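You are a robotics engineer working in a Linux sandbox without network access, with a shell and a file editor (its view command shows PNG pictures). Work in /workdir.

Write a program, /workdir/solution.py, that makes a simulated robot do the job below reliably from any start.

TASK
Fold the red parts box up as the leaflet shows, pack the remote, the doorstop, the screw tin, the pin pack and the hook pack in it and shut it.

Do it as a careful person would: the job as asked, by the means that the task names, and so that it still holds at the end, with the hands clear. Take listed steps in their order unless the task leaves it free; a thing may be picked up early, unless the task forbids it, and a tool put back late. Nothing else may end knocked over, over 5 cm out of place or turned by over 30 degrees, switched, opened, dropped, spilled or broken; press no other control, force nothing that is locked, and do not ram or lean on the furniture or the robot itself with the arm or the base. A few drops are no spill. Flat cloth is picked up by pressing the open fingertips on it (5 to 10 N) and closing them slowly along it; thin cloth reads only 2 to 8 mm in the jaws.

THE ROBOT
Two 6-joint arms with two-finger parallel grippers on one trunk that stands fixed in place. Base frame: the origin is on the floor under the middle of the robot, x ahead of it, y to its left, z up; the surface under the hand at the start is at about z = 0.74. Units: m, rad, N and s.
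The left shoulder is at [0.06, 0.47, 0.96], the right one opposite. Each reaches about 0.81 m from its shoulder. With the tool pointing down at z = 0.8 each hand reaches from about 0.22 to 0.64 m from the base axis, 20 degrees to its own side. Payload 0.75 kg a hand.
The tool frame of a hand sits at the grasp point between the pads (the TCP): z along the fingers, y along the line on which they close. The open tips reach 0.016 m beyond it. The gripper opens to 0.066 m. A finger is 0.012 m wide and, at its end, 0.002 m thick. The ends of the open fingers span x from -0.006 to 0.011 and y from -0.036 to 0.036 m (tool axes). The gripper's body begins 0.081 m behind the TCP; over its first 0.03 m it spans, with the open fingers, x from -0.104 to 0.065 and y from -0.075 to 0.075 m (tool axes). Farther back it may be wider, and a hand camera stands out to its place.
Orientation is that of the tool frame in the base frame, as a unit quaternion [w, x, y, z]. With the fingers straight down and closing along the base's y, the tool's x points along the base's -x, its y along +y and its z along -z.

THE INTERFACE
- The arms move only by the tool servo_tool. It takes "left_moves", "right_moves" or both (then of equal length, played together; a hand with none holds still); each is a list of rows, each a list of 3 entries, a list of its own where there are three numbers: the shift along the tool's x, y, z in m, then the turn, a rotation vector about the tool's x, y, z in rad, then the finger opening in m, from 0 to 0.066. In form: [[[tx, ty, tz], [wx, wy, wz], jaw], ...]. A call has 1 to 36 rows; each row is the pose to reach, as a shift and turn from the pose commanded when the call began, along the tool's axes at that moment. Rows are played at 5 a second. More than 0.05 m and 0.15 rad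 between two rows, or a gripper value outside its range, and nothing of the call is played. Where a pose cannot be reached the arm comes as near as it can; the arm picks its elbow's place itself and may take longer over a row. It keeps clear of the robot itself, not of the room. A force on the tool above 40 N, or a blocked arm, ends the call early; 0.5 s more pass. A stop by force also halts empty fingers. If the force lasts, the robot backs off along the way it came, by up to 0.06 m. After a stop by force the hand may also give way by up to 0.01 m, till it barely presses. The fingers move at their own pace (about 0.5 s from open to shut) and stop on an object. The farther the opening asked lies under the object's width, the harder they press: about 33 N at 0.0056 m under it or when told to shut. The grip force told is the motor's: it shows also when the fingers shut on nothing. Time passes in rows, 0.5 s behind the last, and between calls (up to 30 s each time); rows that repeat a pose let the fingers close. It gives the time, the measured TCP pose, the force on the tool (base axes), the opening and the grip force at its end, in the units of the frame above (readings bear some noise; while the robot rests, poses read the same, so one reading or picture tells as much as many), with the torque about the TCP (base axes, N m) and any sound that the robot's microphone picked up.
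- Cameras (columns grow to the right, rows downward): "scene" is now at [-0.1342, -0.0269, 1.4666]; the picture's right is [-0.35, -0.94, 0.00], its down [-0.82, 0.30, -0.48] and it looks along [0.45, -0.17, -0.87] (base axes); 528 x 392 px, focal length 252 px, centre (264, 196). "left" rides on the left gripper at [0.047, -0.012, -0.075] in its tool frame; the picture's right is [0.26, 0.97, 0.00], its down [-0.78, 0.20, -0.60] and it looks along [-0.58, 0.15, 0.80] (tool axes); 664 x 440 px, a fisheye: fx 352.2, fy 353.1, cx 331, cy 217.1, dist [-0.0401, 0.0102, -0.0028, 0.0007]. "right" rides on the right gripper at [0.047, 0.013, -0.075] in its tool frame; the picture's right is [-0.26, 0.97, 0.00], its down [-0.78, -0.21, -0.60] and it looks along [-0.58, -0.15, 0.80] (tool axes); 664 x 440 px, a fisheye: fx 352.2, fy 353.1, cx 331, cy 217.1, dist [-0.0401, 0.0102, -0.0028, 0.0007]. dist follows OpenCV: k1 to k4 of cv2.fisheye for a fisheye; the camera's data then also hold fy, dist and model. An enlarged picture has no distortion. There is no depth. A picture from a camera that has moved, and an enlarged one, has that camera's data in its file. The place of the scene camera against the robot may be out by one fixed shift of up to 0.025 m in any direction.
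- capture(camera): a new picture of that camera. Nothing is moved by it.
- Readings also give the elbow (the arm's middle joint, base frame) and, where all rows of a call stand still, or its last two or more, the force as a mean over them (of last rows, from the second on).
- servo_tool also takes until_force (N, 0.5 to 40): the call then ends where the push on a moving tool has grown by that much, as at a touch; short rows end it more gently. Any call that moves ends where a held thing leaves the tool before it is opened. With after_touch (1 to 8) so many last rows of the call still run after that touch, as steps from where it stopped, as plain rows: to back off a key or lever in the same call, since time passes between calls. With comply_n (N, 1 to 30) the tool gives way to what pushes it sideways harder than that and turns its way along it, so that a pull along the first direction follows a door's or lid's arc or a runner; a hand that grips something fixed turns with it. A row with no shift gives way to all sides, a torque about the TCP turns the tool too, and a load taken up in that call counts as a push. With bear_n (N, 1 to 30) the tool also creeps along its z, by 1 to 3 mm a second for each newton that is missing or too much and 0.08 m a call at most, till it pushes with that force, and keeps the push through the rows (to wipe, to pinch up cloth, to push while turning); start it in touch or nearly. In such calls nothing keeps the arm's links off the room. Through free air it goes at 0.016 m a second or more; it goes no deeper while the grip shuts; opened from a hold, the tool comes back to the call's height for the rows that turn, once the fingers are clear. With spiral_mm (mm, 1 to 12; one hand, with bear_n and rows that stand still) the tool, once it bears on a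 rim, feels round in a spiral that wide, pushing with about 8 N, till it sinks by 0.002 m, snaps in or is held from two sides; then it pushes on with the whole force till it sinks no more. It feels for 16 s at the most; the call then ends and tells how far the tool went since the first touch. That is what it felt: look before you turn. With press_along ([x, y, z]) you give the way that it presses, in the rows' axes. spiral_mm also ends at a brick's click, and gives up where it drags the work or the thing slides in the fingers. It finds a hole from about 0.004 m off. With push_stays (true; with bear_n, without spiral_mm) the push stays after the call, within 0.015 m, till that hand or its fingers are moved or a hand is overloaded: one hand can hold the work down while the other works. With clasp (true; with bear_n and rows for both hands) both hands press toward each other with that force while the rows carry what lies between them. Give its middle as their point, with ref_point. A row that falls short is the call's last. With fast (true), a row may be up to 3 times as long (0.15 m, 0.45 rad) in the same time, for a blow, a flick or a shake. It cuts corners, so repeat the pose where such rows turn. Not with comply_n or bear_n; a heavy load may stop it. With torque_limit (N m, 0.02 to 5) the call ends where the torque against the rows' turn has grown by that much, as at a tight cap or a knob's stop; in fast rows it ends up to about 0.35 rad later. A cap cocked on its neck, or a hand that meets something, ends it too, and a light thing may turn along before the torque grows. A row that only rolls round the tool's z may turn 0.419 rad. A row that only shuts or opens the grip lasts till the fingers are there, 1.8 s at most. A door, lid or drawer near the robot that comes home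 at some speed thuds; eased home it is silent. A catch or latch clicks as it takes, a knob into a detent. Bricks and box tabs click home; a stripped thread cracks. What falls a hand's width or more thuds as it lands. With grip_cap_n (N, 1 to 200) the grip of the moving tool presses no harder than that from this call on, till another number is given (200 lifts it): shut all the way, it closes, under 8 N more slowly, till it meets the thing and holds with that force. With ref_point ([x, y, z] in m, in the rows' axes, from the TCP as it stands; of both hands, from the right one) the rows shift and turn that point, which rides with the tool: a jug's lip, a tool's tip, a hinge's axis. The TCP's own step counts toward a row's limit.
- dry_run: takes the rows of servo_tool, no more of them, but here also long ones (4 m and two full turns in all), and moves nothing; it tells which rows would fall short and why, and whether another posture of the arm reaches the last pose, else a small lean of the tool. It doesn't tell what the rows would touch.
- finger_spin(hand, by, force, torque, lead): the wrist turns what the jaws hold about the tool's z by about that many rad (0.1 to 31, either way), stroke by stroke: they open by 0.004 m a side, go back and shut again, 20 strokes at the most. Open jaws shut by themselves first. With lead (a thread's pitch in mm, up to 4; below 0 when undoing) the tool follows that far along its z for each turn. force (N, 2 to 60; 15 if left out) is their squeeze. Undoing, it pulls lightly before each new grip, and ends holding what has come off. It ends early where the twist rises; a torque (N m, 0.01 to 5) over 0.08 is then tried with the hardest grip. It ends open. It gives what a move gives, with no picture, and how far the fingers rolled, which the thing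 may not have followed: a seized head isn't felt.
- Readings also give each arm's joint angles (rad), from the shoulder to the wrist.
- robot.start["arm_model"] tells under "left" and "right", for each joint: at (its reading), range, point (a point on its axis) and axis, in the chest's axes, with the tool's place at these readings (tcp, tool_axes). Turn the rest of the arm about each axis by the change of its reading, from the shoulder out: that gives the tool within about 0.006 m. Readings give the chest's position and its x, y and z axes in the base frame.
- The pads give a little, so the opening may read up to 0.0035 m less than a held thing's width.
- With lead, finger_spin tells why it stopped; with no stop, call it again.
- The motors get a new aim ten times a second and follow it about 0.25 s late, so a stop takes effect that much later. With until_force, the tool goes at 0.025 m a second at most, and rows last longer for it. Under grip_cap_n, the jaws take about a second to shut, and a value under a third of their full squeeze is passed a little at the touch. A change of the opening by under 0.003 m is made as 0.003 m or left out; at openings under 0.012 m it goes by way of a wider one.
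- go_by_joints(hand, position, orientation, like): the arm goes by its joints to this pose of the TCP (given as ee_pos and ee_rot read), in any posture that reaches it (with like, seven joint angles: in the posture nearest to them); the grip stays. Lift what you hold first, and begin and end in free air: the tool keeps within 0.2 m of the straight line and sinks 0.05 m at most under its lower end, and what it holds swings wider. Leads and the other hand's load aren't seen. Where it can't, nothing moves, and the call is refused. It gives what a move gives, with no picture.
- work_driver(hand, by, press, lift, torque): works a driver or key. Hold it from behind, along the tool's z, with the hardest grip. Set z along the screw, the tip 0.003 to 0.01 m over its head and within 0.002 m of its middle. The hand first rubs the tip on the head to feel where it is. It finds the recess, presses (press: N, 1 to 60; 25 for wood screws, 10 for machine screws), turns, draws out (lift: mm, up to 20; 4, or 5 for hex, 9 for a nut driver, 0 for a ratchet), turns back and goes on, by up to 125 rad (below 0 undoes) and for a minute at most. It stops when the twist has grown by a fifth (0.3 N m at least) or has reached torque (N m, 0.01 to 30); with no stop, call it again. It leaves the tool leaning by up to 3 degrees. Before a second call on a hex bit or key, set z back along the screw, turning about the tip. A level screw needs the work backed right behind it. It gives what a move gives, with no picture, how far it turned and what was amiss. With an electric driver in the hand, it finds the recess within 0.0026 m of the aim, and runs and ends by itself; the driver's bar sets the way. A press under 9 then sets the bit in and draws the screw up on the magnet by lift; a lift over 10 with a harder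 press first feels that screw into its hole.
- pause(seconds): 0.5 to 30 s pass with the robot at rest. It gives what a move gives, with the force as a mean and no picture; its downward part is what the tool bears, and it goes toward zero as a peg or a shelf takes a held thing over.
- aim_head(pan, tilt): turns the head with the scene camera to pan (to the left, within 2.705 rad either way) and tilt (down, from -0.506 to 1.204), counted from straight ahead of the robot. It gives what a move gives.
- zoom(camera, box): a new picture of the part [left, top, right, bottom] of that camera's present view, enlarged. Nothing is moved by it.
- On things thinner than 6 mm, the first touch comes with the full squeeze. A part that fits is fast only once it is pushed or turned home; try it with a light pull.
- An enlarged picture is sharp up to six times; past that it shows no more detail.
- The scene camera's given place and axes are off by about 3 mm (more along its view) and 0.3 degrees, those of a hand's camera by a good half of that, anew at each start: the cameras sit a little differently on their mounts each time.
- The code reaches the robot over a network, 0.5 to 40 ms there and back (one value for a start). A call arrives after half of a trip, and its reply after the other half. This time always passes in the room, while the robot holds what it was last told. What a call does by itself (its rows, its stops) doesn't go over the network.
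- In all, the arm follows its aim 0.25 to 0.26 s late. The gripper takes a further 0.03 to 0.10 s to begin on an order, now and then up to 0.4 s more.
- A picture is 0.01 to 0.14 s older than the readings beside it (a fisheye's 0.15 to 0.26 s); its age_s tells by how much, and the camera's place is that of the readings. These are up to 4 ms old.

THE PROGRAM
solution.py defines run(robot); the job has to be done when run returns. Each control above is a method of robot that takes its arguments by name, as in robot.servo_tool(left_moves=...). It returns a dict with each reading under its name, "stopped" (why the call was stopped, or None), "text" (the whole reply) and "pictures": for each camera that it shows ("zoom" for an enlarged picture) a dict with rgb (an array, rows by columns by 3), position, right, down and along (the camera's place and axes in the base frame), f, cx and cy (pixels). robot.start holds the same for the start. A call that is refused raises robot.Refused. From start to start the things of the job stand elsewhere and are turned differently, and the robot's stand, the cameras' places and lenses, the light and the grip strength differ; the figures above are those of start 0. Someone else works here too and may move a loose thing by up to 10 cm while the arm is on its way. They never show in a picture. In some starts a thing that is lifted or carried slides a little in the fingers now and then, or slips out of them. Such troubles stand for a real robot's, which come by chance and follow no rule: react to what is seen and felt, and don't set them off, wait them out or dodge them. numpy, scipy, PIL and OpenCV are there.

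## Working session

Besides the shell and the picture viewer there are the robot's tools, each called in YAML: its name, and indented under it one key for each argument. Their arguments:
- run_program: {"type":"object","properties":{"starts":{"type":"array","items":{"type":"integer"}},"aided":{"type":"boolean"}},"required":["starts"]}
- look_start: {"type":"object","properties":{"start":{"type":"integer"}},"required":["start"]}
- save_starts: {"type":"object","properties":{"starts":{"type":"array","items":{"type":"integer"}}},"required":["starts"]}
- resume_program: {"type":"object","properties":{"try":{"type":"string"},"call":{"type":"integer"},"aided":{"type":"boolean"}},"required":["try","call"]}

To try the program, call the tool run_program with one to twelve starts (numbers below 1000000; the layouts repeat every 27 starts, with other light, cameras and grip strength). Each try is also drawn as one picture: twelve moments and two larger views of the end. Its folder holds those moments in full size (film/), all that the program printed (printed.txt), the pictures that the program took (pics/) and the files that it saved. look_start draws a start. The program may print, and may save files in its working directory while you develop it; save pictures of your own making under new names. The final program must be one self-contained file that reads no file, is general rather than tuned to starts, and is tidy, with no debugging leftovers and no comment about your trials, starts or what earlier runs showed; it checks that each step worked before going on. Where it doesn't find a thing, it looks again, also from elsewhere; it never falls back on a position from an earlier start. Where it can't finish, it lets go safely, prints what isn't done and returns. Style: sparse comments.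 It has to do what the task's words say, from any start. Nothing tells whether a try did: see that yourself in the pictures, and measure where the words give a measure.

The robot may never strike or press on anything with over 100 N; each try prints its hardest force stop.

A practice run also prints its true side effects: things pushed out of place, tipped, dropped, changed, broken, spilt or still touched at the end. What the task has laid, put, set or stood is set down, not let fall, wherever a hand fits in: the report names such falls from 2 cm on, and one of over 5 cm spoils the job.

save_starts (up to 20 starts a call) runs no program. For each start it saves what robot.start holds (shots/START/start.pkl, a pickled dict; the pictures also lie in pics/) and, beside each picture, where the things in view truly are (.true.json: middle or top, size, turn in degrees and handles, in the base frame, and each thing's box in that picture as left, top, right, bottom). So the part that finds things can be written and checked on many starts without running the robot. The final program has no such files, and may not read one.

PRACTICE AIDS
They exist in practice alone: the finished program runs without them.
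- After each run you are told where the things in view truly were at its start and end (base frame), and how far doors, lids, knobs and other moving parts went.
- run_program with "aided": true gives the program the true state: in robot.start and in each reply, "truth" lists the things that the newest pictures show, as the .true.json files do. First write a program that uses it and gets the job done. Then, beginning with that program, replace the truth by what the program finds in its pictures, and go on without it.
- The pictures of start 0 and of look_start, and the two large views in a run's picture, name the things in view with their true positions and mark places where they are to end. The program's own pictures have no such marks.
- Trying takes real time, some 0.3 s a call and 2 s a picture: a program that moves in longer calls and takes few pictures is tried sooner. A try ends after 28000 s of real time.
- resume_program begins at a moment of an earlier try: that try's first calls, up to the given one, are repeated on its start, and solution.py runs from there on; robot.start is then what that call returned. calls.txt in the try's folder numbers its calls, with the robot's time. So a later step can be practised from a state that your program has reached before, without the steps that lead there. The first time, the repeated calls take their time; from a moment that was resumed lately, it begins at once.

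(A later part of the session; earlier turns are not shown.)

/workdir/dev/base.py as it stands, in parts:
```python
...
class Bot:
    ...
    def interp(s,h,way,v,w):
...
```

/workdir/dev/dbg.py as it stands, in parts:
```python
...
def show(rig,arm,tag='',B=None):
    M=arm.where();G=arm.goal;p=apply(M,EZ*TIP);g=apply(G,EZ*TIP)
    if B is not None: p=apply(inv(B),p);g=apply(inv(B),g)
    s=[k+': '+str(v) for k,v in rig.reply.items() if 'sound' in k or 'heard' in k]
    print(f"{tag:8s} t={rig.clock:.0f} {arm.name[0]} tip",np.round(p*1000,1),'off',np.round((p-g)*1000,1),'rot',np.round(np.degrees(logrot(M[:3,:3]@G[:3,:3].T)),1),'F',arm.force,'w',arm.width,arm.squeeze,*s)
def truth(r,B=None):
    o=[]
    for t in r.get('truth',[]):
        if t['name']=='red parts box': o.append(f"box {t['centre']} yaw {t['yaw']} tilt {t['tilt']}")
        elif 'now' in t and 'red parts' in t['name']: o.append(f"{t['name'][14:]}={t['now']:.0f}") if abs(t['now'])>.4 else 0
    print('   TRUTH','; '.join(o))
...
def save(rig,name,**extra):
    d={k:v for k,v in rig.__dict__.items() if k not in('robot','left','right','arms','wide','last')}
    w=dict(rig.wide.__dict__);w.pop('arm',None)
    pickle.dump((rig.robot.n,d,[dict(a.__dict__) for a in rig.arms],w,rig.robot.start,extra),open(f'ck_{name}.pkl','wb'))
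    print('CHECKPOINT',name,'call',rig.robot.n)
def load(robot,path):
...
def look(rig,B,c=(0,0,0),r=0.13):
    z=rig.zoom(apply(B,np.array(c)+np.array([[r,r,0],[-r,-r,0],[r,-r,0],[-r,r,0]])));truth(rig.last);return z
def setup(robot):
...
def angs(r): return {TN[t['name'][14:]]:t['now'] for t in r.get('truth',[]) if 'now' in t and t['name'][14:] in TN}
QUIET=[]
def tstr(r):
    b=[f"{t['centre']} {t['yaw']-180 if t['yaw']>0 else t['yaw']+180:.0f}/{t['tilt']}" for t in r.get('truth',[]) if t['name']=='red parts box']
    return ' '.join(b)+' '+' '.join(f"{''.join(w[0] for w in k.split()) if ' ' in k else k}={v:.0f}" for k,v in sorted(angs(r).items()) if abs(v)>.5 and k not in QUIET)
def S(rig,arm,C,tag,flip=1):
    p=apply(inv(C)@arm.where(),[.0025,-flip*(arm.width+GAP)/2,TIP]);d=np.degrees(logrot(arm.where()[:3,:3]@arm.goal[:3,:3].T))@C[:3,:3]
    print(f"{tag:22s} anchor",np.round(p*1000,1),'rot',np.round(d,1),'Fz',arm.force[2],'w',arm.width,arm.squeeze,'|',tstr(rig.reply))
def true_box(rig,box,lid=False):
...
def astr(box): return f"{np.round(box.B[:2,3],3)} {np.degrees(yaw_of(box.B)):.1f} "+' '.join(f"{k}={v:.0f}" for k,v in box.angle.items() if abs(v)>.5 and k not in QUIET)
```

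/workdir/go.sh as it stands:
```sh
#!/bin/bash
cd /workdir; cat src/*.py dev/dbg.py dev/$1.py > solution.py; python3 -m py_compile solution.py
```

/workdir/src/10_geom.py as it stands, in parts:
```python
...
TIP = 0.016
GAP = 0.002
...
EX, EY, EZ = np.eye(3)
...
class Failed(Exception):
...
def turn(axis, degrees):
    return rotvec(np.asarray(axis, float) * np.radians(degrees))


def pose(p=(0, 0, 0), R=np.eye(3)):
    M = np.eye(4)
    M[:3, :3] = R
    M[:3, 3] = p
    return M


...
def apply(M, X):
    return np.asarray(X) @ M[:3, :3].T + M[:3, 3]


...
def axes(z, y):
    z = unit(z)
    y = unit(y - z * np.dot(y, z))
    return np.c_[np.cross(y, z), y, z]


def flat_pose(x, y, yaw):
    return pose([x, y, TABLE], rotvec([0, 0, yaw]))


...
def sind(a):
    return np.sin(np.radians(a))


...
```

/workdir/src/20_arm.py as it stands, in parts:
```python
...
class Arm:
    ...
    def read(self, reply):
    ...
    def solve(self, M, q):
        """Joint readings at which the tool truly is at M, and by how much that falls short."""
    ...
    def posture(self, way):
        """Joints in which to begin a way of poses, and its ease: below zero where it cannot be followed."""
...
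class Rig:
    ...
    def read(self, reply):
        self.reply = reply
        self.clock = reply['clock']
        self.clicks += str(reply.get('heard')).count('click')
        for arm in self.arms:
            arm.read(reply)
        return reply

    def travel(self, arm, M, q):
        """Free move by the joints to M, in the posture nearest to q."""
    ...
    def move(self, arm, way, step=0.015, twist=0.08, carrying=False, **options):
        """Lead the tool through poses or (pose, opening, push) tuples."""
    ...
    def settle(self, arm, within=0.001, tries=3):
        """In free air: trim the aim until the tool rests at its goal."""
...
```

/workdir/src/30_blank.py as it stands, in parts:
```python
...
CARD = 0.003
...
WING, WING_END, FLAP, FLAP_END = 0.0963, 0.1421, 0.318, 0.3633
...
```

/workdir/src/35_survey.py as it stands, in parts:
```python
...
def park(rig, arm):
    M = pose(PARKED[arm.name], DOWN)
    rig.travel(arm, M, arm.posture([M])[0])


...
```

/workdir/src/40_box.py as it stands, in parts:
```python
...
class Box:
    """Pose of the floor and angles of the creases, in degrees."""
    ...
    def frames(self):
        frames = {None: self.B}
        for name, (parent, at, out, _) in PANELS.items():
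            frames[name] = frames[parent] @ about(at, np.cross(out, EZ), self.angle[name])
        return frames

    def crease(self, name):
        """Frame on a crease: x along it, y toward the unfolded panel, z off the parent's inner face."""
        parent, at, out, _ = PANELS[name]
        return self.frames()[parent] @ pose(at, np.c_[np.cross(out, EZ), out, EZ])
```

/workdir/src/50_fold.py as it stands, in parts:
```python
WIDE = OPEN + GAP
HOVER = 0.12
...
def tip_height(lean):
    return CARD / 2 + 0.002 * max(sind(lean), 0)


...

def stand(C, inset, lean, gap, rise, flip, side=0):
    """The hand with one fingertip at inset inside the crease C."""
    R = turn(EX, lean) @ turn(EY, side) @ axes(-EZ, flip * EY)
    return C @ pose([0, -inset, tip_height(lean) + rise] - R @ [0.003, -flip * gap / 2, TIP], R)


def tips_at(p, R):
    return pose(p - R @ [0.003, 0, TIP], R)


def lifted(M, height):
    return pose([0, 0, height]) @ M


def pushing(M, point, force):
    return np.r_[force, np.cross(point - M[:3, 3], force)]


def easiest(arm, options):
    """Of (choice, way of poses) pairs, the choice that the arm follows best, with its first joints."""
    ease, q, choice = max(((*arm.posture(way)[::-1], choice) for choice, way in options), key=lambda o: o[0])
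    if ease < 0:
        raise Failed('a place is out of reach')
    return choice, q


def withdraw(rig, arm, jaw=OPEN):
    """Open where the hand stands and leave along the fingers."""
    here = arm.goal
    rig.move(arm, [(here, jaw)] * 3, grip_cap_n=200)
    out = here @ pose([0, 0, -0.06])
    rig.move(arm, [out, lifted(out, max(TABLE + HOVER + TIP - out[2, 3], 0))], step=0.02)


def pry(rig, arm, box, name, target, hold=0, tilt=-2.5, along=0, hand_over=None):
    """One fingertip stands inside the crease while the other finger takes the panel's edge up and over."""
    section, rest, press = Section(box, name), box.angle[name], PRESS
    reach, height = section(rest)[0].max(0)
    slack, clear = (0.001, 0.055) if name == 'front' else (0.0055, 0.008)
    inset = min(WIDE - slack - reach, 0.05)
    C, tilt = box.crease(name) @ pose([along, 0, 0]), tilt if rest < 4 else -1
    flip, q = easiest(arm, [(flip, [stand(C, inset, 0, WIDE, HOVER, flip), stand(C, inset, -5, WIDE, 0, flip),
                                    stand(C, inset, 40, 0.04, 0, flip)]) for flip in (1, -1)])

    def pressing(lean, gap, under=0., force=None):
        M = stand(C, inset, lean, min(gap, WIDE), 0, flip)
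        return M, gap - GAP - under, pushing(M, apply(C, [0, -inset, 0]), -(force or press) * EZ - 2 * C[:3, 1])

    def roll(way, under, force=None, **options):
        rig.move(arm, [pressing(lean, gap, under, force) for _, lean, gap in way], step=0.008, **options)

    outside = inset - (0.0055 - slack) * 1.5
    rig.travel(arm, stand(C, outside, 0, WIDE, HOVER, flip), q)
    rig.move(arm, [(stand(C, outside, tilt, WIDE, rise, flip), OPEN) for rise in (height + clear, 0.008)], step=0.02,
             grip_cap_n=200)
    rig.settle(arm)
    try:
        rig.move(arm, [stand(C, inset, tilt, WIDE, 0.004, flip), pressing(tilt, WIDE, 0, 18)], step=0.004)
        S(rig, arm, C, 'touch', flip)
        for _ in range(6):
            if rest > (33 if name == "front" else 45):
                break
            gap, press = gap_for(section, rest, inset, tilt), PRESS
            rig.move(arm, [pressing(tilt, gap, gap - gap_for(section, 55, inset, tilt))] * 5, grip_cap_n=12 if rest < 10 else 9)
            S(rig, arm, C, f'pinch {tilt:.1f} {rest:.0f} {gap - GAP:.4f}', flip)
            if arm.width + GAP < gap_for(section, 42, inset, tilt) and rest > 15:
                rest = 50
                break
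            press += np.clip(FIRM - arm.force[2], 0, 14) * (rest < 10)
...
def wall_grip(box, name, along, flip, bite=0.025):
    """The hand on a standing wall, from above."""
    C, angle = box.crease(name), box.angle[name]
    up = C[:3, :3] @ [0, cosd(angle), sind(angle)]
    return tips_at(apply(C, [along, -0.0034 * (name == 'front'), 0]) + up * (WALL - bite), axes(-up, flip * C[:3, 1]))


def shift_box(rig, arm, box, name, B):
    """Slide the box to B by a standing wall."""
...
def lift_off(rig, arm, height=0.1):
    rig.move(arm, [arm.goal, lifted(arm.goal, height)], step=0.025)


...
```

```bash
cd /workdir && python3 - <<'E'
s=open('src/50_fold.py').read()
i=s.index('def stand(');j=s.index('def tips_at')
s=s[:i]+'''def stand(C, inset, lean, gap, rise, flip, side=0):
    """The hand with one fingertip at inset inside the crease C."""
    R = turn(EX, lean) @ turn(EY, side) @ axes(-EZ, flip * EY)
    return C @ pose([0, -inset, tip_height(lean) + rise] - R @ [0.003, -flip * gap / 2, TIP], R)


'''+s[j:]
i=s.index('def easiest(');j=s.index('def withdraw')
s=s[:i]+'''def easiest(arm, *groups):
    """Of (choice, way of poses) pairs, the choice that the arm follows best, with its first joints.
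    A later group counts only where the earlier ones are hard to follow."""
    best = (-np.inf,)
    for options in groups:
        best = max([best] + [(*arm.posture(way)[::-1], choice) for choice, way in options], key=lambda o: o[0])
        if best[0] > 0.1:
            break
    if best[0] < 0:
        raise Failed('a place is out of reach')
    return best[2], best[1]


'''+s[j:]
s=s.replace('''    flip, q = easiest(arm, [(flip, [stand(C, inset, 0, WIDE, HOVER, flip), stand(C, inset, -5, WIDE, 0, flip),
                                    stand(C, inset, 40, 0.04, 0, flip)]) for flip in (1, -1)])

    def pressing(lean, gap, under=0., force=None):
        M = stand(C, inset, lean, min(gap, WIDE), 0, flip)
        return M, gap - GAP - under, pushing(M, apply(C, [0, -inset, 0]), -(force or press) * EZ - 2 * C[:3, 1])
''','''    (flip, swerve), q = easiest(arm, *[[((flip, swerve), [stand(C, inset, 0, WIDE, HOVER, flip)] + [
        stand(C, inset, lean, 0.05, 0, flip, swerve * max(lean, 0)) for lean in (-5, 15, 23, 31, 40)])
        for flip in (1, -1) for swerve in {amount, -amount}] for amount in (0, 0.35, 0.5)])
    print('flip', flip, swerve)
    more_press = 0

    def pressing(lean, gap, under=0., force=None):
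        side = swerve * max(lean, 0)
        M = stand(C, inset, lean, min(gap, WIDE), 0.004 * abs(sind(side)), flip, side)
        force = (force or press) + more_press
        return M, gap - GAP - under, pushing(M, apply(C, [0, -inset, 0]), -force * EZ - 2 * C[:3, 1])
''')
s=s.replace('''        S(rig, arm, C, 'touch', flip)
''','''        S(rig, arm, C, 'touch', flip)
        more_press = np.clip(25 - arm.force[2], -8, 0)
''')
open('src/50_fold.py','w').write(s)
E
cat > src/70_lid.py <<'E'


def hold_box(rig, box):
    """The left hand takes the near wall and keeps the box down."""
    arm, M = rig.left, wall_grip(box, 'near', 0.035, 1, 0.022)
    p, across = apply(M, [0.003, 0, TIP]), box.B[:3, 0]
    for tilt in (15, 22, 29, 36, 43):
        grips = [tips_at(p, turn(across, -tilt) @ M[:3, :3] @ turn(EZ, spin)) for spin in (0, 180)]
        grip = min(grips, key=lambda G: G[:3, 0] @ box.B[:3, 1])
        q, ease = arm.posture([lifted(grip, 0.07), lifted(grip, -0.03)])
        if ease > 0.03:
            break
    print('hold tilt', tilt, ease)
    rig.travel(arm, lifted(grip, 0.07), q)
    rig.move(arm, [(lifted(grip, 0.035), 0.025), grip], grip_cap_n=200)
    rig.move(arm, [(grip, 0)] * 4 + [(grip, 0, pushing(grip, p, -15 * EZ))] * 2)


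def swung(box, back, lid=0):
    other = Box(box.B)
    other.angle = {**box.angle, 'back': back, 'lid': lid}
    return other


def raise_lid(rig, box):
    """Carry the lid up by its far wing, which may turn between the pads."""
    arm, ways = rig.right, []
    angles = np.linspace(box.angle['back'], 90, 16)
    for flip in (1, -1):
        way = []
        for a in angles:
            wing = swung(box, a).frames()['far wing']
            p = apply(wing, [WING + 0.024, -0.24, CARD / 2])
            way.append(tips_at(p, turn(box.B[:3, 0], -0.55 * a) @ axes(-EZ, flip * box.B[:3, 0])))
        ways.append((way, [lifted(way[0], 0.08)] + way[::3]))
        print(arm.posture(ways[-1][1]), -way[0][:3, 0])
    way, q = easiest(arm, ways)
    rig.travel(arm, lifted(way[0], 0.08), q)
    rig.move(arm, [(lifted(way[0], 0.03), 0.03), way[0]], grip_cap_n=200)
    rig.move(arm, [(way[0], 0)] * 5, grip_cap_n=15)
    for k in range(0, 16, 4):
        rig.move(arm, way[k:k + 4])
        show(rig, arm, 'lift');print(tstr(rig.reply))
    rig.read(rig.robot.pause(seconds=5))
    rig.move(arm, [M for M, a in zip(way, angles) if a > 50][::-1])
    withdraw(rig, arm, 0.03)


def hold_rim(rig, box):
    """The left hand's fingertips keep the box down by its front rim, leaning out of the lid's way."""
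    arm, C = rig.left, box.crease('front')
    p = apply(C, [-0.04, -0.001, 0.0565])
    ways = [[tips_at(p, C[:3, :3] @ turn(EX, -35) @ axes(-EZ, flip * EX)) @ pose([0, 0, -back]) for back in (0.08, 0)]
            for flip in (-1,)]
    (above, down), q = easiest(arm, [(way, way) for way in ways])
    rig.travel(arm, above, q)
    rig.move(arm, [(lifted(down, 0.01), 0.03), (down, 0.03, pushing(down, p, -14 * EZ))], grip_cap_n=200)


def lid_push(box, back, lid, flip, depth=0.):
    """The open fingertips on the lid's outside, near the flap."""
    p = apply(swung(box, back, lid).frames()['lid'], [0, -FLAP + 0.03, depth])
    lean = np.interp(back + lid, [90, 170], [45, 10])
    return tips_at(p, turn(box.B[:3, 0], lean) @ axes(-EZ, flip * box.B[:3, 0]))


def shut_lid(rig, box):
    arm, rest = rig.right, box.angle['back']
    steps = [(a, 0) for a in np.linspace(70, 90, 3)] + [(90, a) for a in np.linspace(6, 90, 15)]
    ways = [[lid_push(box, *s, flip, -0.003) for s in steps] for flip in (1, -1)]
    for w in ways: print(arm.posture(w[::3]), -w[0][:3, 0])
    way, q = easiest(arm, [(way, way[::3]) for way in ways])
    start = lid_push(box, rest, 0, np.sign(way[0][:3, 1] @ box.B[:3, 0]), -0.03)
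    rig.travel(arm, pose(box.B[:3, :3] @ [0, -0.08, 0.08]) @ start, q)
    rig.move(arm, [(pose(box.B[:3, :3] @ [0, -0.06, 0]) @ start, 0.05), start], grip_cap_n=200)
    for k in range(0, len(way), 2):
        rig.move(arm, way[k:k + 2], step=0.01)
        show(rig, arm, str(steps[min(k + 1, len(way) - 1)]));look(rig, box.B, (0, -.0, .06), .16)
        if k == 12:
            rig.move(rig.left, [rig.left.goal, rig.left.goal @ pose([0, 0, -0.1])])
            park(rig, rig.left)
    p = apply(way[-1], [0.003, 0, TIP])
    for f in (8, 16):
        rig.move(arm, [(way[-1], 0.05, pushing(way[-1], p, -f * EZ))] * 4)
        show(rig, arm, str(f));look(rig, box.B, (0, -.0, .06), .16)
    rig.read(rig.robot.pause(seconds=8))
    for h in (0.005, 0.015, 0.04):
        rig.move(arm, [lifted(way[-1], h)], step=0.005)
        look(rig, box.B, (0, -.0, .06), .16)
    lift_off(rig, arm)
E
cat > dev/e26.py <<'E'
def raise_wall(rig,box,name,final,enough,hold=4,first=115):
    for k in range(6):
        b=box.angle[name]
        if b>=enough: break
        pry(rig,rig.right,box,name,final if b>45 else first,hold*(b>45),tilt=(-2.5,-2,-3)[k%3])
        true_box(rig,box,True);print(astr(box))
def run(robot):
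    rig,x=load(robot,'/workdir/runs/053_start4/ck_wings.pkl');L,R=rig.arms;box=Box(x['B']);box.angle=x['angle'];true_box(rig,box,True)
    print(astr(box))
    QUIET.extend(['near back ear','far back ear','near front ear','far front ear','near','far','front','top','inner'])
    raise_wall(rig,box,'far wing',142,80)
    shift_box(rig,R,box,'front',flat_pose(.39,-.177,np.radians(0)));true_box(rig,box,True);print(astr(box))
    park(rig,R)
    save(rig,'wings',B=box.B,angle=box.angle)
    look(rig,box.B,(0,-.1,0),.26)
    hold_box(rig,box);show(rig,L,'hold',box.B);look(rig,box.B,(0,-.1,0),.26)
    raise_lid(rig,box);park(rig,R);withdraw(rig,L,.025);park(rig,L);true_box(rig,box,True);print(astr(box))
    save(rig,'raised',B=box.B,angle=box.angle)
    box.angle['back']=box.angle['back'] or 50
    hold_rim(rig,box);show(rig,L,'rim',box.B)
    shut_lid(rig,box);park(rig,R)
    look(rig,box.B,(0,0,0.03),.15);rig.robot.pause(seconds=10);look(rig,box.B,(0,0,0.03),.15)
E
./go.sh e26
```

```text
(no output)
```

resume_program:
  try: "053_start4"
  call: 513
  aided: true

```text
start 4: the program ran to its end; ended at 1082 s after 83 calls; force stops 1, the hardest at 40 N; side effects: none; picture: runs/054_start4/film.png
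truly, at the start (base frame, m): red parts box middle [0.404, -0.175, 0.741], turned 174.0 degrees; remote middle [0.368, 0.081, 0.749], turned 91.0 degrees; red parts box inside top [0.404, -0.177, 0.743], turned 174.0 degrees; doorstop middle [0.33, 0.168, 0.751], turned -145.0 degrees; screw tin middle [0.478, 0.163, 0.75], turned -118.0 degrees; pin pack middle [0.584, 0.048, 0.75], turned 72.0 degrees; hook pack middle [0.697, 0.181, 0.75], turned 92.0 degrees; red parts box right side middle [0.277, -0.162, 0.741], turned to 0.0 degrees (shut 90.0, open 0.0); red parts box right front ear middle [0.289, -0.045, 0.741], turned to -0.0 degrees (shut 90.0, open 0.0); red parts box front wall middle [0.416, -0.057, 0.741], turned to -0.0 degrees (shut 90.0, open 0.0); red parts box right back ear middle [0.265, -0.279, 0.741], turned to 0.0 degrees (shut 90.0, open 0.0); red parts box back wall middle [0.393, -0.293, 0.741], turned to -0.0 degrees (shut 90.0, open 0.0); red parts box wall top middle [0.419, -0.027, 0.741], turned to -0.0 degrees (shut 90.0, open 0.0); red parts box inner wall middle [0.422, 0.002, 0.741], turned to -0.0 degrees (shut 90.0, open 0.0); red parts box left side middle [0.532, -0.188, 0.741], turned to 0.0 degrees (shut 90.0, open 0.0); red parts box left front ear middle [0.544, -0.071, 0.741], turned to -0.0 degrees (shut 90.0, open 0.0)
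truly, at the end (base frame, m): red parts box middle [0.396, -0.169, 0.741], turned -179.0 degrees; remote middle [0.368, 0.081, 0.749], turned 91.0 degrees; red parts box inside top [0.396, -0.171, 0.743], turned -179.0 degrees; doorstop middle [0.33, 0.168, 0.751], turned -145.0 degrees; screw tin middle [0.478, 0.163, 0.75], turned -118.0 degrees; pin pack middle [0.584, 0.048, 0.75], turned 72.0 degrees; hook pack middle [0.697, 0.181, 0.75], turned 92.0 degrees; red parts box lid flap middle [0.402, -0.444, 0.866], turned to 103.3 degrees (shut 90.0, open 0.0); tension knob middle [0.33, 0.43, 0.752], turned 90.0 degrees; top hub middle [0.33, 0.34, 0.756], turned 90.0 degrees; red parts box right lid wing middle [0.305, -0.378, 0.828], turned to 92.5 degrees (shut 90.0, open 0.0); worn brake middle [0.33, 0.525, 0.756], turned 90.0 degrees; red parts box lid middle [0.401, -0.383, 0.808], turned to -0.9 degrees (shut 90.0, open 0.0); new brake middle [0.44, 0.34, 0.756], turned 90.0 degrees; red parts box left lid wing middle [0.5, -0.374, 0.828], turned to 82.8 degrees (shut 90.0, open 0.0); film dispenser stand middle [0.455, 0.475, 0.817], turned -90.0 degrees
truly, parts that move: red parts box right side turns from 90 (shut) to 0 (open) degrees: 0 at the start, 0 to 91.5 on the way, 90.8 at the end; red parts box right front ear turns from 90 (shut) to 0 (open) degrees: -0 at the start, -0 to 89.6 on the way, 89.6 at the end; red parts box front wall turns from 90 (shut) to 0 (open) degrees: -0 at the start, -0 to 90.5 on the way, 89.8 at the end; red parts box right back ear turns from 90 (shut) to 0 (open) degrees: 0 at the start, 0 to 89.8 on the way, 89.3 at the end; red parts box back wall turns from 90 (shut) to 0 (open) degrees: -0 at the start, -0.8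 to 29.2 on the way, 29.1 at the end; red parts box wall top turns from 90 (shut) to 0 (open) degrees: -0 at the start, -0 to 80.7 on the way, 71.5 at the end; red parts box inner wall turns from 90 (shut) to 0 (open) degrees: -0 at the start, -0 to 119.9 on the way, 107.4 at the end; red parts box left side turns from 90 (shut) to 0 (open) degrees: 0 at the start, 0 to 88.8 on the way, 88.6 at the end
; left side=89; left back ear=89; right back ear=89; back wall=29; lid=-1
(90, np.float64(66.0)) t=1045 r tip [ 389.7 -126.6  858.2] off [ 0.2 -0.6  0.3] rot [ 0.1 -0.1  0.4] F [-8.5 -6.6  1. ] w 0.0501 0.1
   TRUTH box [0.395, -0.167, 0.741] yaw -179.0 tilt 0; wall top=72; front wall=90; inner wall=107; right side=91; left side=89; left back ear=89; right back ear=89; back wall=29; lid=-1
(90, np.float64(78.0)) t=1051 r tip [ 389.1 -116.4  830.3] off [-0.1 -0.6  0.9] rot [0.1 0.  0.1] F [-8.  -7.3  0.9] w 0.0501 0.0
   TRUTH box [0.396, -0.169, 0.741] yaw -179.0 tilt 0; wall top=72; inner wall=107; front wall=90; right front ear=90; right side=91; left side=89; left back ear=89; right back ear=89; back wall=29
(90, np.float64(90.0)) t=1052 r tip [ 390.7 -111.6  801.7] off [1.6 0.1 2.1] rot [ 0.  -0.4  0. ] F [1.6 0.9 3.4] w 0.0501 0.1
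   TRUTH box [0.396, -0.169, 0.741] yaw -179.0 tilt 0; wall top=72; inner wall=107; front wall=90; right front ear=90; left side=89; right side=91; left back ear=89; right back ear=89; back wall=29
8        t=1054 r tip [ 385.2 -115.2  790.6] off [-4.  -3.5 -9. ] rot [-0.9  0.8  0.4] F [-1.  -0.9  3.2] w 0.0501 0.1
   TRUTH box [0.396, -0.169, 0.741] yaw -179.0 tilt 0; wall top=72; inner wall=107; front wall=90; right front ear=90; right side=91; left side=89; right back ear=89; left back ear=89; back wall=29
16       t=1056 r tip [ 381.2 -119.7  781.7] off [ -8.   -8.  -17.9] rot [-2.   1.8  0.3] F [1.1 1.1 3.2] w 0.0501 0.1
   TRUTH box [0.396, -0.169, 0.741] yaw -179.0 tilt 0; wall top=72; inner wall=107; front wall=90; right front ear=90; right side=91; left side=89; right back ear=89; left back ear=89; back wall=29
   TRUTH box [0.396, -0.169, 0.741] yaw -179.0 tilt 0; wall top=72; inner wall=107; front wall=90; right front ear=90; right side=91; left side=89; right back ear=89; left back ear=89; back wall=29
   TRUTH box [0.396, -0.169, 0.741] yaw -179.0 tilt 0; wall top=72; inner wall=107; front wall=90; right front ear=90; right side=91; left side=89; right back ear=89; left back ear=89; back wall=29
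   TRUTH box [0.396, -0.169, 0.741] yaw -179.0 tilt 0; wall top=72; inner wall=107; front wall=90; right front ear=90; right side=91; left side=89; left back ear=89; right back ear=89; back wall=29
   TRUTH box [0.396, -0.169, 0.741] yaw -179.0 tilt 0; lid flap=103; right lid wing=92; lid=-1; left lid wing=83
   TRUTH box [0.396, -0.169, 0.741] yaw -179.0 tilt 0; lid flap=103; right lid wing=92; lid=-1; left lid wing=83
```

```bash
cd /workdir; head -42 runs/054_start4/printed.txt | cut -c1-210
```

```text
[ 0.392 -0.178] 1.1 front=90 top=74 inner=105 flap=103 near=89 near wing=92 near front ear=90 near back ear=89 far=89 far wing=55 far back ear=89
flip -1 -0.35
touch                  anchor [ -0.9 -34.6   1.4] rot [-0.4  0.3 -0.3] Fz 23.2 w 0.0658 0.5 | [0.397, -0.177, 0.742] 1/0 fw=55 flap=103 nw=92
want 142/40/0.0193     anchor [ -1.2 -34.9   1.8] rot [-0.2  0.7 -0.2] Fz 24.8 w 0.0176 0.1 | [0.397, -0.177, 0.742] 1/0 fw=144 flap=103 nw=92
left                   anchor [ -0.3 -35.  119.8] rot [-0.6  0.3 -0.6] Fz -6.7 w 0.065 0.0 | [0.396, -0.178, 0.742] 0/0 fw=83 flap=103 nw=92
[ 0.392 -0.178] 0.5 flap=103 near wing=92 far wing=83
[ 0.391 -0.177] 0.4 flap=103 near wing=92 far wing=83
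CHECKPOINT wings call 534
   TRUTH box [0.396, -0.177, 0.742] yaw -180.0 tilt 0; lid flap=103; right lid wing=92; left lid wing=83
hold tilt 22 0.13439898116537408
hold     t=990 l tip [-105.7   37.9   30.3] off [-3.5  0.2 -1.3] rot [ 0.3  0.3 -0.5] F [-2.9  8.2 17.7] w 0.002 24.8
   TRUTH box [0.394, -0.176, 0.742] yaw -179.0 tilt 0; right side=89; inner wall=107; wall top=72; front wall=90; right back ear=89; left side=89; left back ear=89; right lid wing=92
(array([0.1138, 0.4121, 1.6827, 0.0119, 1.0181, 1.7257]), np.float64(0.24600933227039312)) [ 0.0078 -1.     -0.    ]
(array([ 0.1301,  0.4184,  1.6722,  0.0048,  1.025 , -1.3961]), np.float64(0.21425630774795756)) [-0.0078  1.     -0.    ]
lift     t=999 r tip [ 490.9 -408.8  807.2] off [-1.1 -4.1 -3.4] rot [-0.2  0.6 -0.2] F [ 1.9 -1.4 -9.5] w 0.0022 15.4
[0.395, -0.174, 0.751] 2/6 fw=84 flap=103 lid=2
lift     t=1001 r tip [ 493.3 -375.1  859.7] off [  1.7 -10.1  -0. ] rot [-0.3 -0.1 -1.2] F [-9.8 -7.2 -0.3] w 0.0022 14.7
[0.398, -0.169, 0.756] 4/8 fw=81 flap=103 lid=9
lift     t=1003 r tip [ 494.5 -317.7  889.9] off [ 3.3 -8.7  1.3] rot [-0.3 -0.5 -1.2] F [-10.8 -10.2  -0.6] w 0.0022 14.7
[0.399, -0.168, 0.749] 4/4 fw=84 flap=103 lid=9
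lift     t=1005 r tip [ 495.  -253.5  895.1] off [ 4.3 -7.5  2.8] rot [-0.1 -0.6 -0.7] F [-13.6 -15.2   0.7] w 0.0022 15.0
[0.399, -0.167, 0.745] 4/2 fw=86 flap=103 lid=7
[ 0.39  -0.167] 1.1 lid=-2 flap=103 near wing=92 far wing=83
CHECKPOINT raised call 556
rim      t=1029 l tip [-42.5  97.3  51.5] off [-2.5  4.3 -4.8] rot [ 0.8  0.5 -0.6] F [-2.8  5.8 18.9] w 0.03 0.0
(array([-0.0421,  0.1147,  2.084 ,  0.8828,  1.1523,  1.1087]), np.float64(0.6999087147202113)) [ 0.0142 -0.707  -0.7071]
(array([-0.0266,  0.1074,  2.0729,  0.8756,  1.1532, -2.0063]), np.float64(0.7117759591207912)) [-0.0142  0.707   0.7071]
(np.float64(80.0), 0) t=1037 r tip [ 393.  -294.9  935.8] off [ 0.2 -0.4 -0.6] rot [-0.1 -0.1 -0. ] F [ 1.  -1.4 -5.2] w 0.0501 0.1
   TRUTH box [0.395, -0.167, 0.741] yaw -179.0 tilt 0; wall top=72; front wall=90; inner wall=107; right side=91; lid=-1; lid flap=103; right lid wing=92; left lid wing=83; left side=89
(90, np.float64(6.0)) t=1038 r tip [ 391.8 -245.9  941.4] off [-0.  -0.6  1.7] rot [ 0.2 -0.3 -0. ] F [-8.2 -3.8  0.1] w 0.0501 0.1
   TRUTH box [0.395, -0.167, 0.741] yaw -179.0 tilt 0; wall top=72; front wall=90; inner wall=107; right side=91; left side=89; lid=-1; right lid wing=92; left back ear=89; right back ear=89
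(90, np.float64(18.0)) t=1040 r tip [ 391.  -216.3  933.5] off [-0.3 -0.7 -0.6] rot [-0.1  0.1 -0.1] F [-7.6 -3.7 -0.7] w 0.0501 0.0
   TRUTH box [0.395, -0.167, 0.741] yaw -179.0 tilt 0; wall top=72; front wall=90; inner wall=107; right side=91; left side=89; left back ear=89; right back ear=89; back wall=29; lid=-1
(90, np.float64(30.0)) t=1041 r tip [ 391.5 -189.   921.8] off [ 0.8 -1.3 -0.8] rot [-0.1 -0.1  0.2] F [-8.7 -5.1  0.2] w 0.0501 0.1
   TRUTH box [0.395, -0.167, 0.741] yaw -179.0 tilt 0; wall top=72; front wall=90; inner wall=107; right side=91; left side=89; left back ear=89; right back ear=89; back wall=29; lid=-1
(90, np.float64(42.0)) t=1043 r tip [ 391.1 -163.7  905.1] off [ 1.  -0.9 -0.4] rot [ 0.  -0.2 -0.2] F [-7.  -5.4 -0.2] w 0.0501 0.1
   TRUTH box [0.395, -0.167, 0.741] yaw -179.0 tilt 0; wall top=72; front wall=90; inner wall=107; right side=91; left side=89; left back ear=89; right back ear=89; back wall=29; lid=-1
(90, np.float64(54.0)) t=1044 r tip [ 389.8 -142.2  884.4] off [ 0.  -0.3  0.8] rot [ 0.  -0.4  0.1] F [-7.6 -6.3  0.5] w 0.0501 0.0
   TRUTH box [0.395, -0.167, 0.741] yaw -179.0 tilt 0; wall top=72; front wall=90; inner wall=107; right side=91; left side=89; left back ear=89; right back ear=89; back wall=29; lid=-1
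(90, np.float64(66.0)) t=1045 r tip [ 389.7 -126.6  858.2] off [ 0.2 -0.6  0.3] rot [ 0.1 -0.1  0.4] F [-8.5 -6.6  1. ] w 0.0501 0.1
   TRUTH box [0.395, -0.167, 0.741] yaw -179.0 tilt 0; wall top=72; front wall=90; inner wall=107; right side=91; left side=89; left back ear=89; right back ear=89; back wall=29; lid=-1
(90, np.float64(78.0)) t=1051 r tip [ 389.1 -116.4  830.3] off [-0.1 -0.6  0.9] rot [0.1 0.  0.1] F [-8.  -7.3  0.9] w 0.0501 0.0
```

```bash
cd /workdir && python3 - <<'E'
s=open('src/70_lid.py').read()
s=s.replace("angles = np.linspace(box.angle['back'], 90, 16)","angles = np.linspace(box.angle['back'], 120, 20)")
s=s.replace("wing = swung(box, a).frames()['far wing']","wing = swung(box, min(a, 90), max(a - 90, 0)).frames()['far wing']")
s=s.replace("turn(box.B[:3, 0], -0.55 * a)","turn(box.B[:3, 0], -0.45 * a)")
s=s.replace("for k in range(0, 16, 4):\n        rig.move(arm, way[k:k + 4])\n        show(rig, arm, 'lift');print(tstr(rig.reply))","for k in range(0, 20, 4):\n        rig.move(arm, way[k:k + 4])\n        show(rig, arm, 'lift');look(rig, box.B, (0, -.06, .1), .18)")
s=s.replace("if a > 50][::-1]","if a > 60][::-1]")
i=s.index('def hold_rim');
s=s[:i]+'''def on_rim(box, lean):
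    """The left fingertips across the front rim, rocking on their outer corners."""
    C = box.crease('front')
    R = C[:3, :3] @ turn(EX, -lean) @ axes(-EZ, -EX)
    corner = apply(C, [-0.04, -0.002, 0.0565])
    return pose(corner - R @ [-0.001, 0, TIP], R), corner


def hold_rim(rig, box, lean=40):
    """The left hand's fingertips keep the box down by its front rim, leaning out of the lid's way."""
    arm, (down, p) = rig.left, on_rim(box, lean)
    above = down @ pose([0, 0, -0.08])
    print('rim D405', -down[:3, 0], arm.posture([above, down, on_rim(box, 10)[0]]))
    rig.travel(arm, above, arm.posture([above, down])[0])
    rig.move(arm, [(lifted(down, 0.01), 0.03), lifted(down, 0.005)], grip_cap_n=200)
    rig.settle(arm)
    rig.move(arm, [(down, 0.03), (down, 0.03, pushing(down, p, -12 * EZ))])


def lid_push(box, back, lid, flip, depth=0.):
    """The open fingertips on the lid's outside."""
    p = apply(swung(box, back, lid).frames()['lid'], [0.02, -FLAP + np.interp(back + lid, [90, 150], [0.025, 0.05]), depth])
    lean = np.interp(back + lid, [90, 170], [50, 30])
    return tips_at(p, turn(box.B[:3, 0], lean) @ axes(-EZ, flip * box.B[:3, 0]))


def shut_lid(rig, box):
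    arm, rest = rig.right, box.angle['back']
    steps = [(a, 10) for a in np.linspace(rest, 70, 3)] + [(80, 22), (88, 34)] + [(90, a) for a in np.linspace(42, 90, 9)]
    ways = [[lid_push(box, *s, flip, -0.003) for s in steps] for flip in (1,)]
    for w in ways: print(arm.posture(w[::3]), -w[0][:3, 0])
    way, q = easiest(arm, [(way, way[::3]) for way in ways])
    start = lid_push(box, rest, 0, 1, -0.03)
    rig.travel(arm, pose(box.B[:3, :3] @ [0, -0.06, 0.08]) @ start, q)
    rig.move(arm, [(pose(box.B[:3, :3] @ [0, -0.04, 0]) @ start, 0.05), start], grip_cap_n=200)
    for k in range(len(way)):
        rig.move(arm, way[k:k + 1], step=0.01)
        if k > 1:
            show(rig, arm, str(steps[k]));look(rig, box.B, (0, -.0, .06), .16)
        if k == 9:
            rig.move(rig.left, [rig.left.goal, rig.left.goal @ pose([0, 0, -0.1])])
            park(rig, rig.left)
    p = apply(way[-1], [0.003, 0, TIP])
    for f in (8, 16):
        rig.move(arm, [(way[-1], 0.05, pushing(way[-1], p, -f * EZ))] * 4)
        show(rig, arm, str(f));look(rig, box.B, (0, -.0, .06), .16)
    rig.read(rig.robot.pause(seconds=8))
    for h in (0.005, 0.015, 0.04):
        rig.move(arm, [lifted(way[-1], h)], step=0.005)
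        look(rig, box.B, (0, -.0, .06), .16)
    lift_off(rig, arm)
'''
open('src/70_lid.py','w').write(s)
d=open('dev/dbg.py').read()
d=d.replace("truth(rig.last);return z","print('      ',tstr(rig.last));return z")
open('dev/dbg.py','w').write(d)
E
cat > dev/e27.py <<'E'
def run(robot):
    rig,x=load(robot,'/workdir/runs/054_start4/ck_wings.pkl');L,R=rig.arms;box=Box(x['B']);box.angle=x['angle'];true_box(rig,box,True)
    QUIET.extend(['near back ear','far back ear','near front ear','far front ear','front','top','inner'])
    hold_box(rig,box);show(rig,L,'hold',box.B)
    raise_lid(rig,box);park(rig,R);withdraw(rig,L,.025);park(rig,L);true_box(rig,box,True);look(rig,box.B,(0,0,.06),.16);box.angle.update(angs(rig.last));print(astr(box))
    save(rig,'raised',B=box.B,angle=box.angle)
    box.angle['back']=box.angle['back'] or 45
    hold_rim(rig,box);show(rig,L,'rim',box.B)
    shut_lid(rig,box);park(rig,R)
    look(rig,box.B,(0,0,0.03),.15);rig.robot.pause(seconds=10);look(rig,box.B,(0,0,0.03),.15)
E
./go.sh e27
```

```text
(no output)
```

resume_program:
  try: "054_start4"
  call: 534
  aided: true

```text
start 4: the program crashed; ended at 990 s after 5 calls; force stops 0; side effects: parts box right side is still touched; picture: runs/055_start4/film.png
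truly, at the start (base frame, m): red parts box middle [0.404, -0.175, 0.741], turned 174.0 degrees; remote middle [0.368, 0.081, 0.749], turned 91.0 degrees; red parts box inside top [0.404, -0.177, 0.743], turned 174.0 degrees; doorstop middle [0.33, 0.168, 0.751], turned -145.0 degrees; screw tin middle [0.478, 0.163, 0.75], turned -118.0 degrees; pin pack middle [0.584, 0.048, 0.75], turned 72.0 degrees; hook pack middle [0.697, 0.181, 0.75], turned 92.0 degrees; red parts box right side middle [0.277, -0.162, 0.741], turned to 0.0 degrees (shut 90.0, open 0.0); red parts box right front ear middle [0.289, -0.045, 0.741], turned to -0.0 degrees (shut 90.0, open 0.0); red parts box front wall middle [0.416, -0.057, 0.741], turned to -0.0 degrees (shut 90.0, open 0.0); red parts box right back ear middle [0.265, -0.279, 0.741], turned to 0.0 degrees (shut 90.0, open 0.0); red parts box back wall middle [0.393, -0.293, 0.741], turned to -0.0 degrees (shut 90.0, open 0.0); red parts box wall top middle [0.419, -0.027, 0.741], turned to -0.0 degrees (shut 90.0, open 0.0); red parts box inner wall middle [0.422, 0.002, 0.741], turned to -0.0 degrees (shut 90.0, open 0.0); red parts box left side middle [0.532, -0.188, 0.741], turned to 0.0 degrees (shut 90.0, open 0.0); red parts box left front ear middle [0.544, -0.071, 0.741], turned to -0.0 degrees (shut 90.0, open 0.0)
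truly, at the end (base frame, m): red parts box middle [0.395, -0.177, 0.742], turned -180.0 degrees; remote middle [0.368, 0.081, 0.749], turned 91.0 degrees; red parts box inside top [0.395, -0.178, 0.743], turned -180.0 degrees; doorstop middle [0.33, 0.168, 0.751], turned -145.0 degrees; screw tin middle [0.478, 0.163, 0.75], turned -118.0 degrees; pin pack middle [0.584, 0.048, 0.75], turned 72.0 degrees; hook pack middle [0.697, 0.181, 0.75], turned 92.0 degrees; red parts box right side middle [0.293, -0.177, 0.768], turned to 88.6 degrees (shut 90.0, open 0.0); red parts box right front ear middle [0.322, -0.089, 0.769], turned to 89.6 degrees (shut 90.0, open 0.0); red parts box inner wall middle [0.395, -0.092, 0.771], turned to 107.0 degrees (shut 90.0, open 0.0); red parts box wall top middle [0.395, -0.088, 0.796], turned to 71.9 degrees (shut 90.0, open 0.0); red parts box front wall middle [0.395, -0.085, 0.768], turned to 89.8 degrees (shut 90.0, open 0.0); red parts box right back ear middle [0.323, -0.265, 0.769], turned to 89.4 degrees (shut 90.0, open 0.0); red parts box left front ear middle [0.467, -0.088, 0.769], turned to 89.6 degrees (shut 90.0, open 0.0); red parts box back wall middle [0.396, -0.295, 0.742], turned to 0.0 degrees (shut 90.0, open 0.0); red parts box left side middle [0.497, -0.176, 0.768], turned to 88.7 degrees (shut 90.0, open 0.0)
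truly, parts that move: red parts box right side turns from 90 (shut) to 0 (open) degrees: 0 at the start, 0 to 88.7 on the way, 88.6 at the end; red parts box right front ear turns from 90 (shut) to 0 (open) degrees: -0 at the start, -0 to 89.6 on the way, 89.6 at the end; red parts box front wall turns from 90 (shut) to 0 (open) degrees: -0 at the start, -0 to 89.8 on the way, 89.8 at the end; red parts box right back ear turns from 90 (shut) to 0 (open) degrees: 0 at the start, 0 to 89.4 on the way, 89.4 at the end; red parts box back wall turns from 90 (shut) to 0 (open) degrees: -0 at the start, -0.1 to -0 on the way, 0 at the end; red parts box wall top turns from 90 (shut) to 0 (open) degrees: -0 at the start, -0 to 74 on the way, 71.9 at the end; red parts box inner wall turns from 90 (shut) to 0 (open) degrees: -0 at the start, -0 to 107 on the way, 107 at the end; red parts box left side turns from 90 (shut) to 0 (open) degrees: 0 at the start, 0 to 88.7 on the way, 88.7 at the end
hold tilt 22 0.13314484422867712
hold     t=990 l tip [-104.9   36.8   31.6] off [-2.7 -0.9  0.1] rot [-0.1  0.1 -0.5] F [ 4.5 -7.2 17.7] w 0.002 24.7
(array([0.112 , 0.4094, 1.6872, 0.012 , 1.0163, 1.729 ]), np.float64(-0.14803867077415608)) [ 0.0026 -1.     -0.    ]
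(array([ 0.1282,  0.4157,  1.6767,  0.0048,  1.0232, -1.3928]), np.float64(-0.12249422308420477)) [-0.0026  1.     -0.    ]
Traceback (most recent call last):
  File "solution.py", line 1163, in run
    raise_lid(rig,box);park(rig,R);withdraw(rig,L,.025);park(rig,L);true_box(rig,box,True);look(rig,box.B,(0,0,.06),.16);box.angle.update(angs(rig.last));print(astr(box))
    ~~~~~~~~~^^^^^^^^^
  File "solution.py", line 1007, in raise_lid
    way, q = easiest(arm, ways)
             ~~~~~~~^^^^^^^^^^^
  File "solution.py", line 764, in easiest
    raise Failed('a place is out of reach')
<run_path>.Failed: a place is out of reach
```

```bash
cd /workdir && cat > /tmp/pre.py <<'E'
import glob
src=''.join(open(f).read() for f in sorted(glob.glob('/workdir/src/*.py')))+open('/workdir/dev/dbg.py').read()
exec(src)
class Dummy:
    start=None;Refused=Exception
def trail(arm,way):
    q,e=arm.posture(way);print('ease',round(float(e),2))
    for M in way:
        q,m=arm.solve(M,q);print('  ',np.round(M[:3,3],3),np.round(q,2),round(m,4))
E
cat > /tmp/t3.py <<'E'
exec(open('/tmp/pre.py').read())
rig,x=load(Dummy(),'/workdir/runs/054_start4/ck_wings.pkl');L,R=rig.arms;box=Box(x['B']);box.angle=x['angle']
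print(R.limits)
for k in (.45,.35):
  for flip in (1,-1):
    way=[]
    for a in np.linspace(0,120,9):
        wing = swung(box, min(a, 90), max(a - 90, 0)).frames()['far wing']
        p = apply(wing, [WING + 0.024, -0.24, CARD / 2])
        way.append(tips_at(p, turn(box.B[:3, 0], -k * a) @ axes(-EZ, flip * box.B[:3, 0])))
    trail(R,way)
print(np.round(way[-1][:3,2],2))
trail(L,[on_rim(box,l)[0] for l in (50,40,30,20,10)])
E
python3 /tmp/t3.py
```

```text
[[-3.0543  3.0543]
 [-1.8151  1.2217]
 [ 0.0349  3.1067]
 [-3.0543  3.0543]
 [-1.8326  2.1991]
 [-3.0543  3.0543]]
ease -0.16
   [ 0.492 -0.419  0.781] [0.11 0.57 1.74 0.01 0.81 1.72] 0.0
   [ 0.492 -0.406  0.819] [ 0.2   0.5   1.69 -0.13  0.94  1.89] 0.0
   [ 0.492 -0.384  0.853] [ 0.3   0.48  1.62 -0.24  1.09  2.03] 0.0
   [ 0.492 -0.353  0.879] [ 0.4   0.5   1.5  -0.33  1.26  2.14] 0.0
   [ 0.491 -0.317  0.898] [ 0.51  0.57  1.35 -0.4   1.44  2.22] 0.0
   [ 0.491 -0.277  0.906] [ 0.61  0.69  1.15 -0.47  1.62  2.27] 0.0
   [ 0.491 -0.236  0.904] [ 0.7   0.87  0.88 -0.54  1.82  2.29] 0.0
   [ 0.49  -0.21   0.894] [ 0.75  1.07  0.59 -0.64  2.    2.24] 0.0
   [ 0.49  -0.188  0.877] [ 0.8   1.22  0.25 -0.78  2.17  2.13] 0.0585
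ease -0.21
   [ 0.492 -0.413  0.781] [ 0.13  0.57  1.72  0.    0.82 -1.4 ] 0.0
   [ 0.492 -0.4    0.818] [ 0.21  0.51  1.68 -0.14  0.95 -1.23] 0.0
   [ 0.492 -0.378  0.851] [ 0.31  0.49  1.6  -0.25  1.1  -1.1 ] 0.0
   [ 0.492 -0.348  0.877] [ 0.42  0.52  1.49 -0.33  1.27 -0.99] 0.0
   [ 0.491 -0.312  0.895] [ 0.52  0.59  1.33 -0.4   1.45 -0.91] 0.0
   [ 0.491 -0.272  0.903] [ 0.62  0.71  1.13 -0.47  1.64 -0.86] 0.0
   [ 0.491 -0.231  0.9  ] [ 0.71  0.89  0.85 -0.54  1.84 -0.86] 0.0
   [ 0.49  -0.206  0.889] [ 0.76  1.11  0.52 -0.65  2.03 -0.92] 0.0
   [ 0.49  -0.185  0.872] [ 0.81  1.22  0.22 -0.79  2.19 -1.01] 0.1122
ease 0.11
   [ 0.492 -0.419  0.781] [0.11 0.57 1.74 0.01 0.81 1.72] 0.0
   [ 0.492 -0.407  0.819] [ 0.18  0.5   1.7  -0.1   0.93  1.86] 0.0
   [ 0.492 -0.385  0.853] [ 0.27  0.47  1.63 -0.19  1.07  1.98] 0.0
   [ 0.492 -0.355  0.88 ] [ 0.37  0.48  1.53 -0.26  1.22  2.09] 0.0
   [ 0.491 -0.319  0.898] [ 0.48  0.53  1.4  -0.32  1.37  2.18] 0.0
   [ 0.491 -0.279  0.907] [ 0.57  0.63  1.22 -0.38  1.52  2.24] 0.0
   [ 0.491 -0.238  0.905] [ 0.66  0.77  1.   -0.43  1.69  2.29] 0.0
   [ 0.49  -0.213  0.895] [ 0.72  0.91  0.8  -0.49  1.82  2.3 ] 0.0
   [ 0.49  -0.191  0.879] [ 0.76  1.11  0.51 -0.56  1.98  2.26] 0.0
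ease 0.05
   [ 0.492 -0.413  0.781] [ 0.13  0.57  1.72  0.    0.82 -1.4 ] 0.0
   [ 0.492 -0.401  0.819] [ 0.2   0.51  1.69 -0.11  0.94 -1.26] 0.0
   [ 0.492 -0.379  0.852] [ 0.29  0.48  1.62 -0.19  1.08 -1.15] 0.0
   [ 0.492 -0.349  0.878] [ 0.38  0.49  1.51 -0.27  1.23 -1.04] 0.0
   [ 0.491 -0.313  0.896] [ 0.49  0.55  1.38 -0.33  1.38 -0.96] 0.0
   [ 0.491 -0.274  0.904] [ 0.58  0.65  1.2  -0.38  1.54 -0.89] 0.0
   [ 0.491 -0.233  0.902] [ 0.67  0.79  0.97 -0.43  1.7  -0.85] 0.0
   [ 0.49  -0.208  0.892] [ 0.72  0.94  0.75 -0.49  1.84 -0.85] 0.0
   [ 0.49  -0.187  0.875] [ 0.77  1.17  0.4  -0.58  2.03 -0.91] 0.0
[ 0.01 -0.67 -0.74]
ease 0.08
   [ 0.35  -0.076  0.809] [0.94 0.79 1.46 1.34 0.45 1.37] 0.0
   [ 0.35  -0.078  0.811] [0.97 0.8  1.34 0.78 0.5  1.93] 0.0
   [ 0.35  -0.081  0.812] [1.   0.85 1.16 0.41 0.69 2.3 ] 0.0
   [ 0.35  -0.083  0.813] [1.03 0.94 0.92 0.2  0.95 2.5 ] 0.0
   [ 0.35  -0.086  0.814] [1.07 1.14 0.5  0.08 1.32 2.61] 0.0
```

```bash
cd /workdir && python3 - <<'E'
s=open('src/70_lid.py').read()
s=s.replace("angles = np.linspace(box.angle['back'], 120, 20)","angles = np.linspace(box.angle['back'], 90, 16)")
s=s.replace("-0.45 * a","-0.55 * a").replace("range(0, 20, 4)","range(0, 16, 4)").replace("if a > 60][::-1]","if a > 35][::-1]")
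i=s.index('def shut_lid')
s=s[:i]+'''def shut_lid(rig, box):
    arm, rest = rig.right, box.angle['back']
    steps = [(a, 0) for a in np.linspace(rest, 90, 8)] + [(90, a) for a in np.linspace(8, 28, 3)]
    way = [lid_push(box, *s, 1, -0.003) for s in steps]
    start = lid_push(box, rest, 0, 1, -0.03)
    hold_box(rig, box)
    rig.travel(arm, pose(box.B[:3, :3] @ [0, -0.06, 0.08]) @ start, arm.posture([start] + way)[0])
    rig.move(arm, [(pose(box.B[:3, :3] @ [0, -0.04, 0]) @ start, 0.05), start], grip_cap_n=200)
    rig.move(arm, way)
    rig.read(rig.robot.pause(seconds=4))
    look(rig, box.B, (0, -.0, .06), .16)
    rig.move(arm, way[:2:-1])
    look(rig, box.B, (0, -.0, .06), .16)
    withdraw(rig, rig.left, 0.025)
    true_box(rig, box)
    save(rig, 'broken', B=box.B, angle=box.angle)
    hold_rim(rig, box);show(rig, rig.left, 'rim', box.B)
    steps = [(60, 10), (70, 15), (80, 22), (88, 34)] + [(90, a) for a in np.linspace(42, 90, 9)]
    way = [lid_push(box, *s, 1, -0.003) for s in steps]
    for k in range(len(way)):
        rig.move(arm, way[k:k + 1], step=0.01)
        if k > 1:
            show(rig, arm, str(steps[k]));look(rig, box.B, (0, -.0, .06), .16)
        if k == 8:
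            rig.move(rig.left, [rig.left.goal, rig.left.goal @ pose([0, 0, -0.1])])
            park(rig, rig.left)
    p = apply(way[-1], [0.003, 0, TIP])
    for f in (6, 12):
        rig.move(arm, [(way[-1], 0.05, pushing(way[-1], p, -f * EZ))] * 4)
        show(rig, arm, str(f));look(rig, box.B, (0, -.0, .06), .16)
    rig.read(rig.robot.pause(seconds=8))
    for h in (0.005, 0.015, 0.04):
        rig.move(arm, [lifted(way[-1], h)], step=0.005)
        look(rig, box.B, (0, -.0, .06), .16)
    lift_off(rig, arm)
'''
open('src/70_lid.py','w').write(s)
E
cat > dev/e27.py <<'E'
def run(robot):
    rig,x=load(robot,'/workdir/runs/054_start4/ck_raised.pkl');L,R=rig.arms;box=Box(x['B']);box.angle=x['angle'];true_box(rig,box,True)
    QUIET.extend(['near back ear','far back ear','near front ear','far front ear','front','top','inner'])
    box.angle['back']=29
    shut_lid(rig,box);park(rig,R)
    look(rig,box.B,(0,0,0.03),.15);rig.robot.pause(seconds=10);look(rig,box.B,(0,0,0.03),.15)
E
./go.sh e27
cat > /tmp/t3.py <<'E'
exec(open('/tmp/pre.py').read())
rig,x=load(Dummy(),'/workdir/runs/054_start4/ck_wings.pkl');L,R=rig.arms;box=Box(x['B']);box.angle=x['angle']
trail(R,[lid_push(box,29,0,1,-.03)]+[lid_push(box,*s,1) for s in ((29,0),(60,0),(90,0),(90,30),(90,60),(90,90))])
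print(-lid_push(box,90,90,1)[:3,0])
E
python3 /tmp/t3.py
```

```text
ease 0.47
   [ 0.413 -0.474  0.82 ] [-0.42  0.54  1.95  0.84  1.22  0.67] 0.0
   [ 0.413 -0.46   0.846] [-0.38  0.46  1.98  0.85  1.24  0.73] 0.0
   [ 0.413 -0.385  0.923] [-0.19  0.23  2.02  0.92  1.25  0.97] 0.0
   [ 0.412 -0.284  0.951] [0.09 0.16 2.01 1.01 1.11 1.18] 0.0
   [ 0.411 -0.215  0.923] [0.33 0.22 1.95 0.93 0.91 1.38] 0.0
   [ 0.411 -0.174  0.869] [0.48 0.36 1.89 0.83 0.74 1.52] 0.0
   [ 0.411 -0.156  0.808] [0.55 0.51 1.84 0.79 0.62 1.56] 0.0
[ 0.0067 -0.866  -0.5   ]
```

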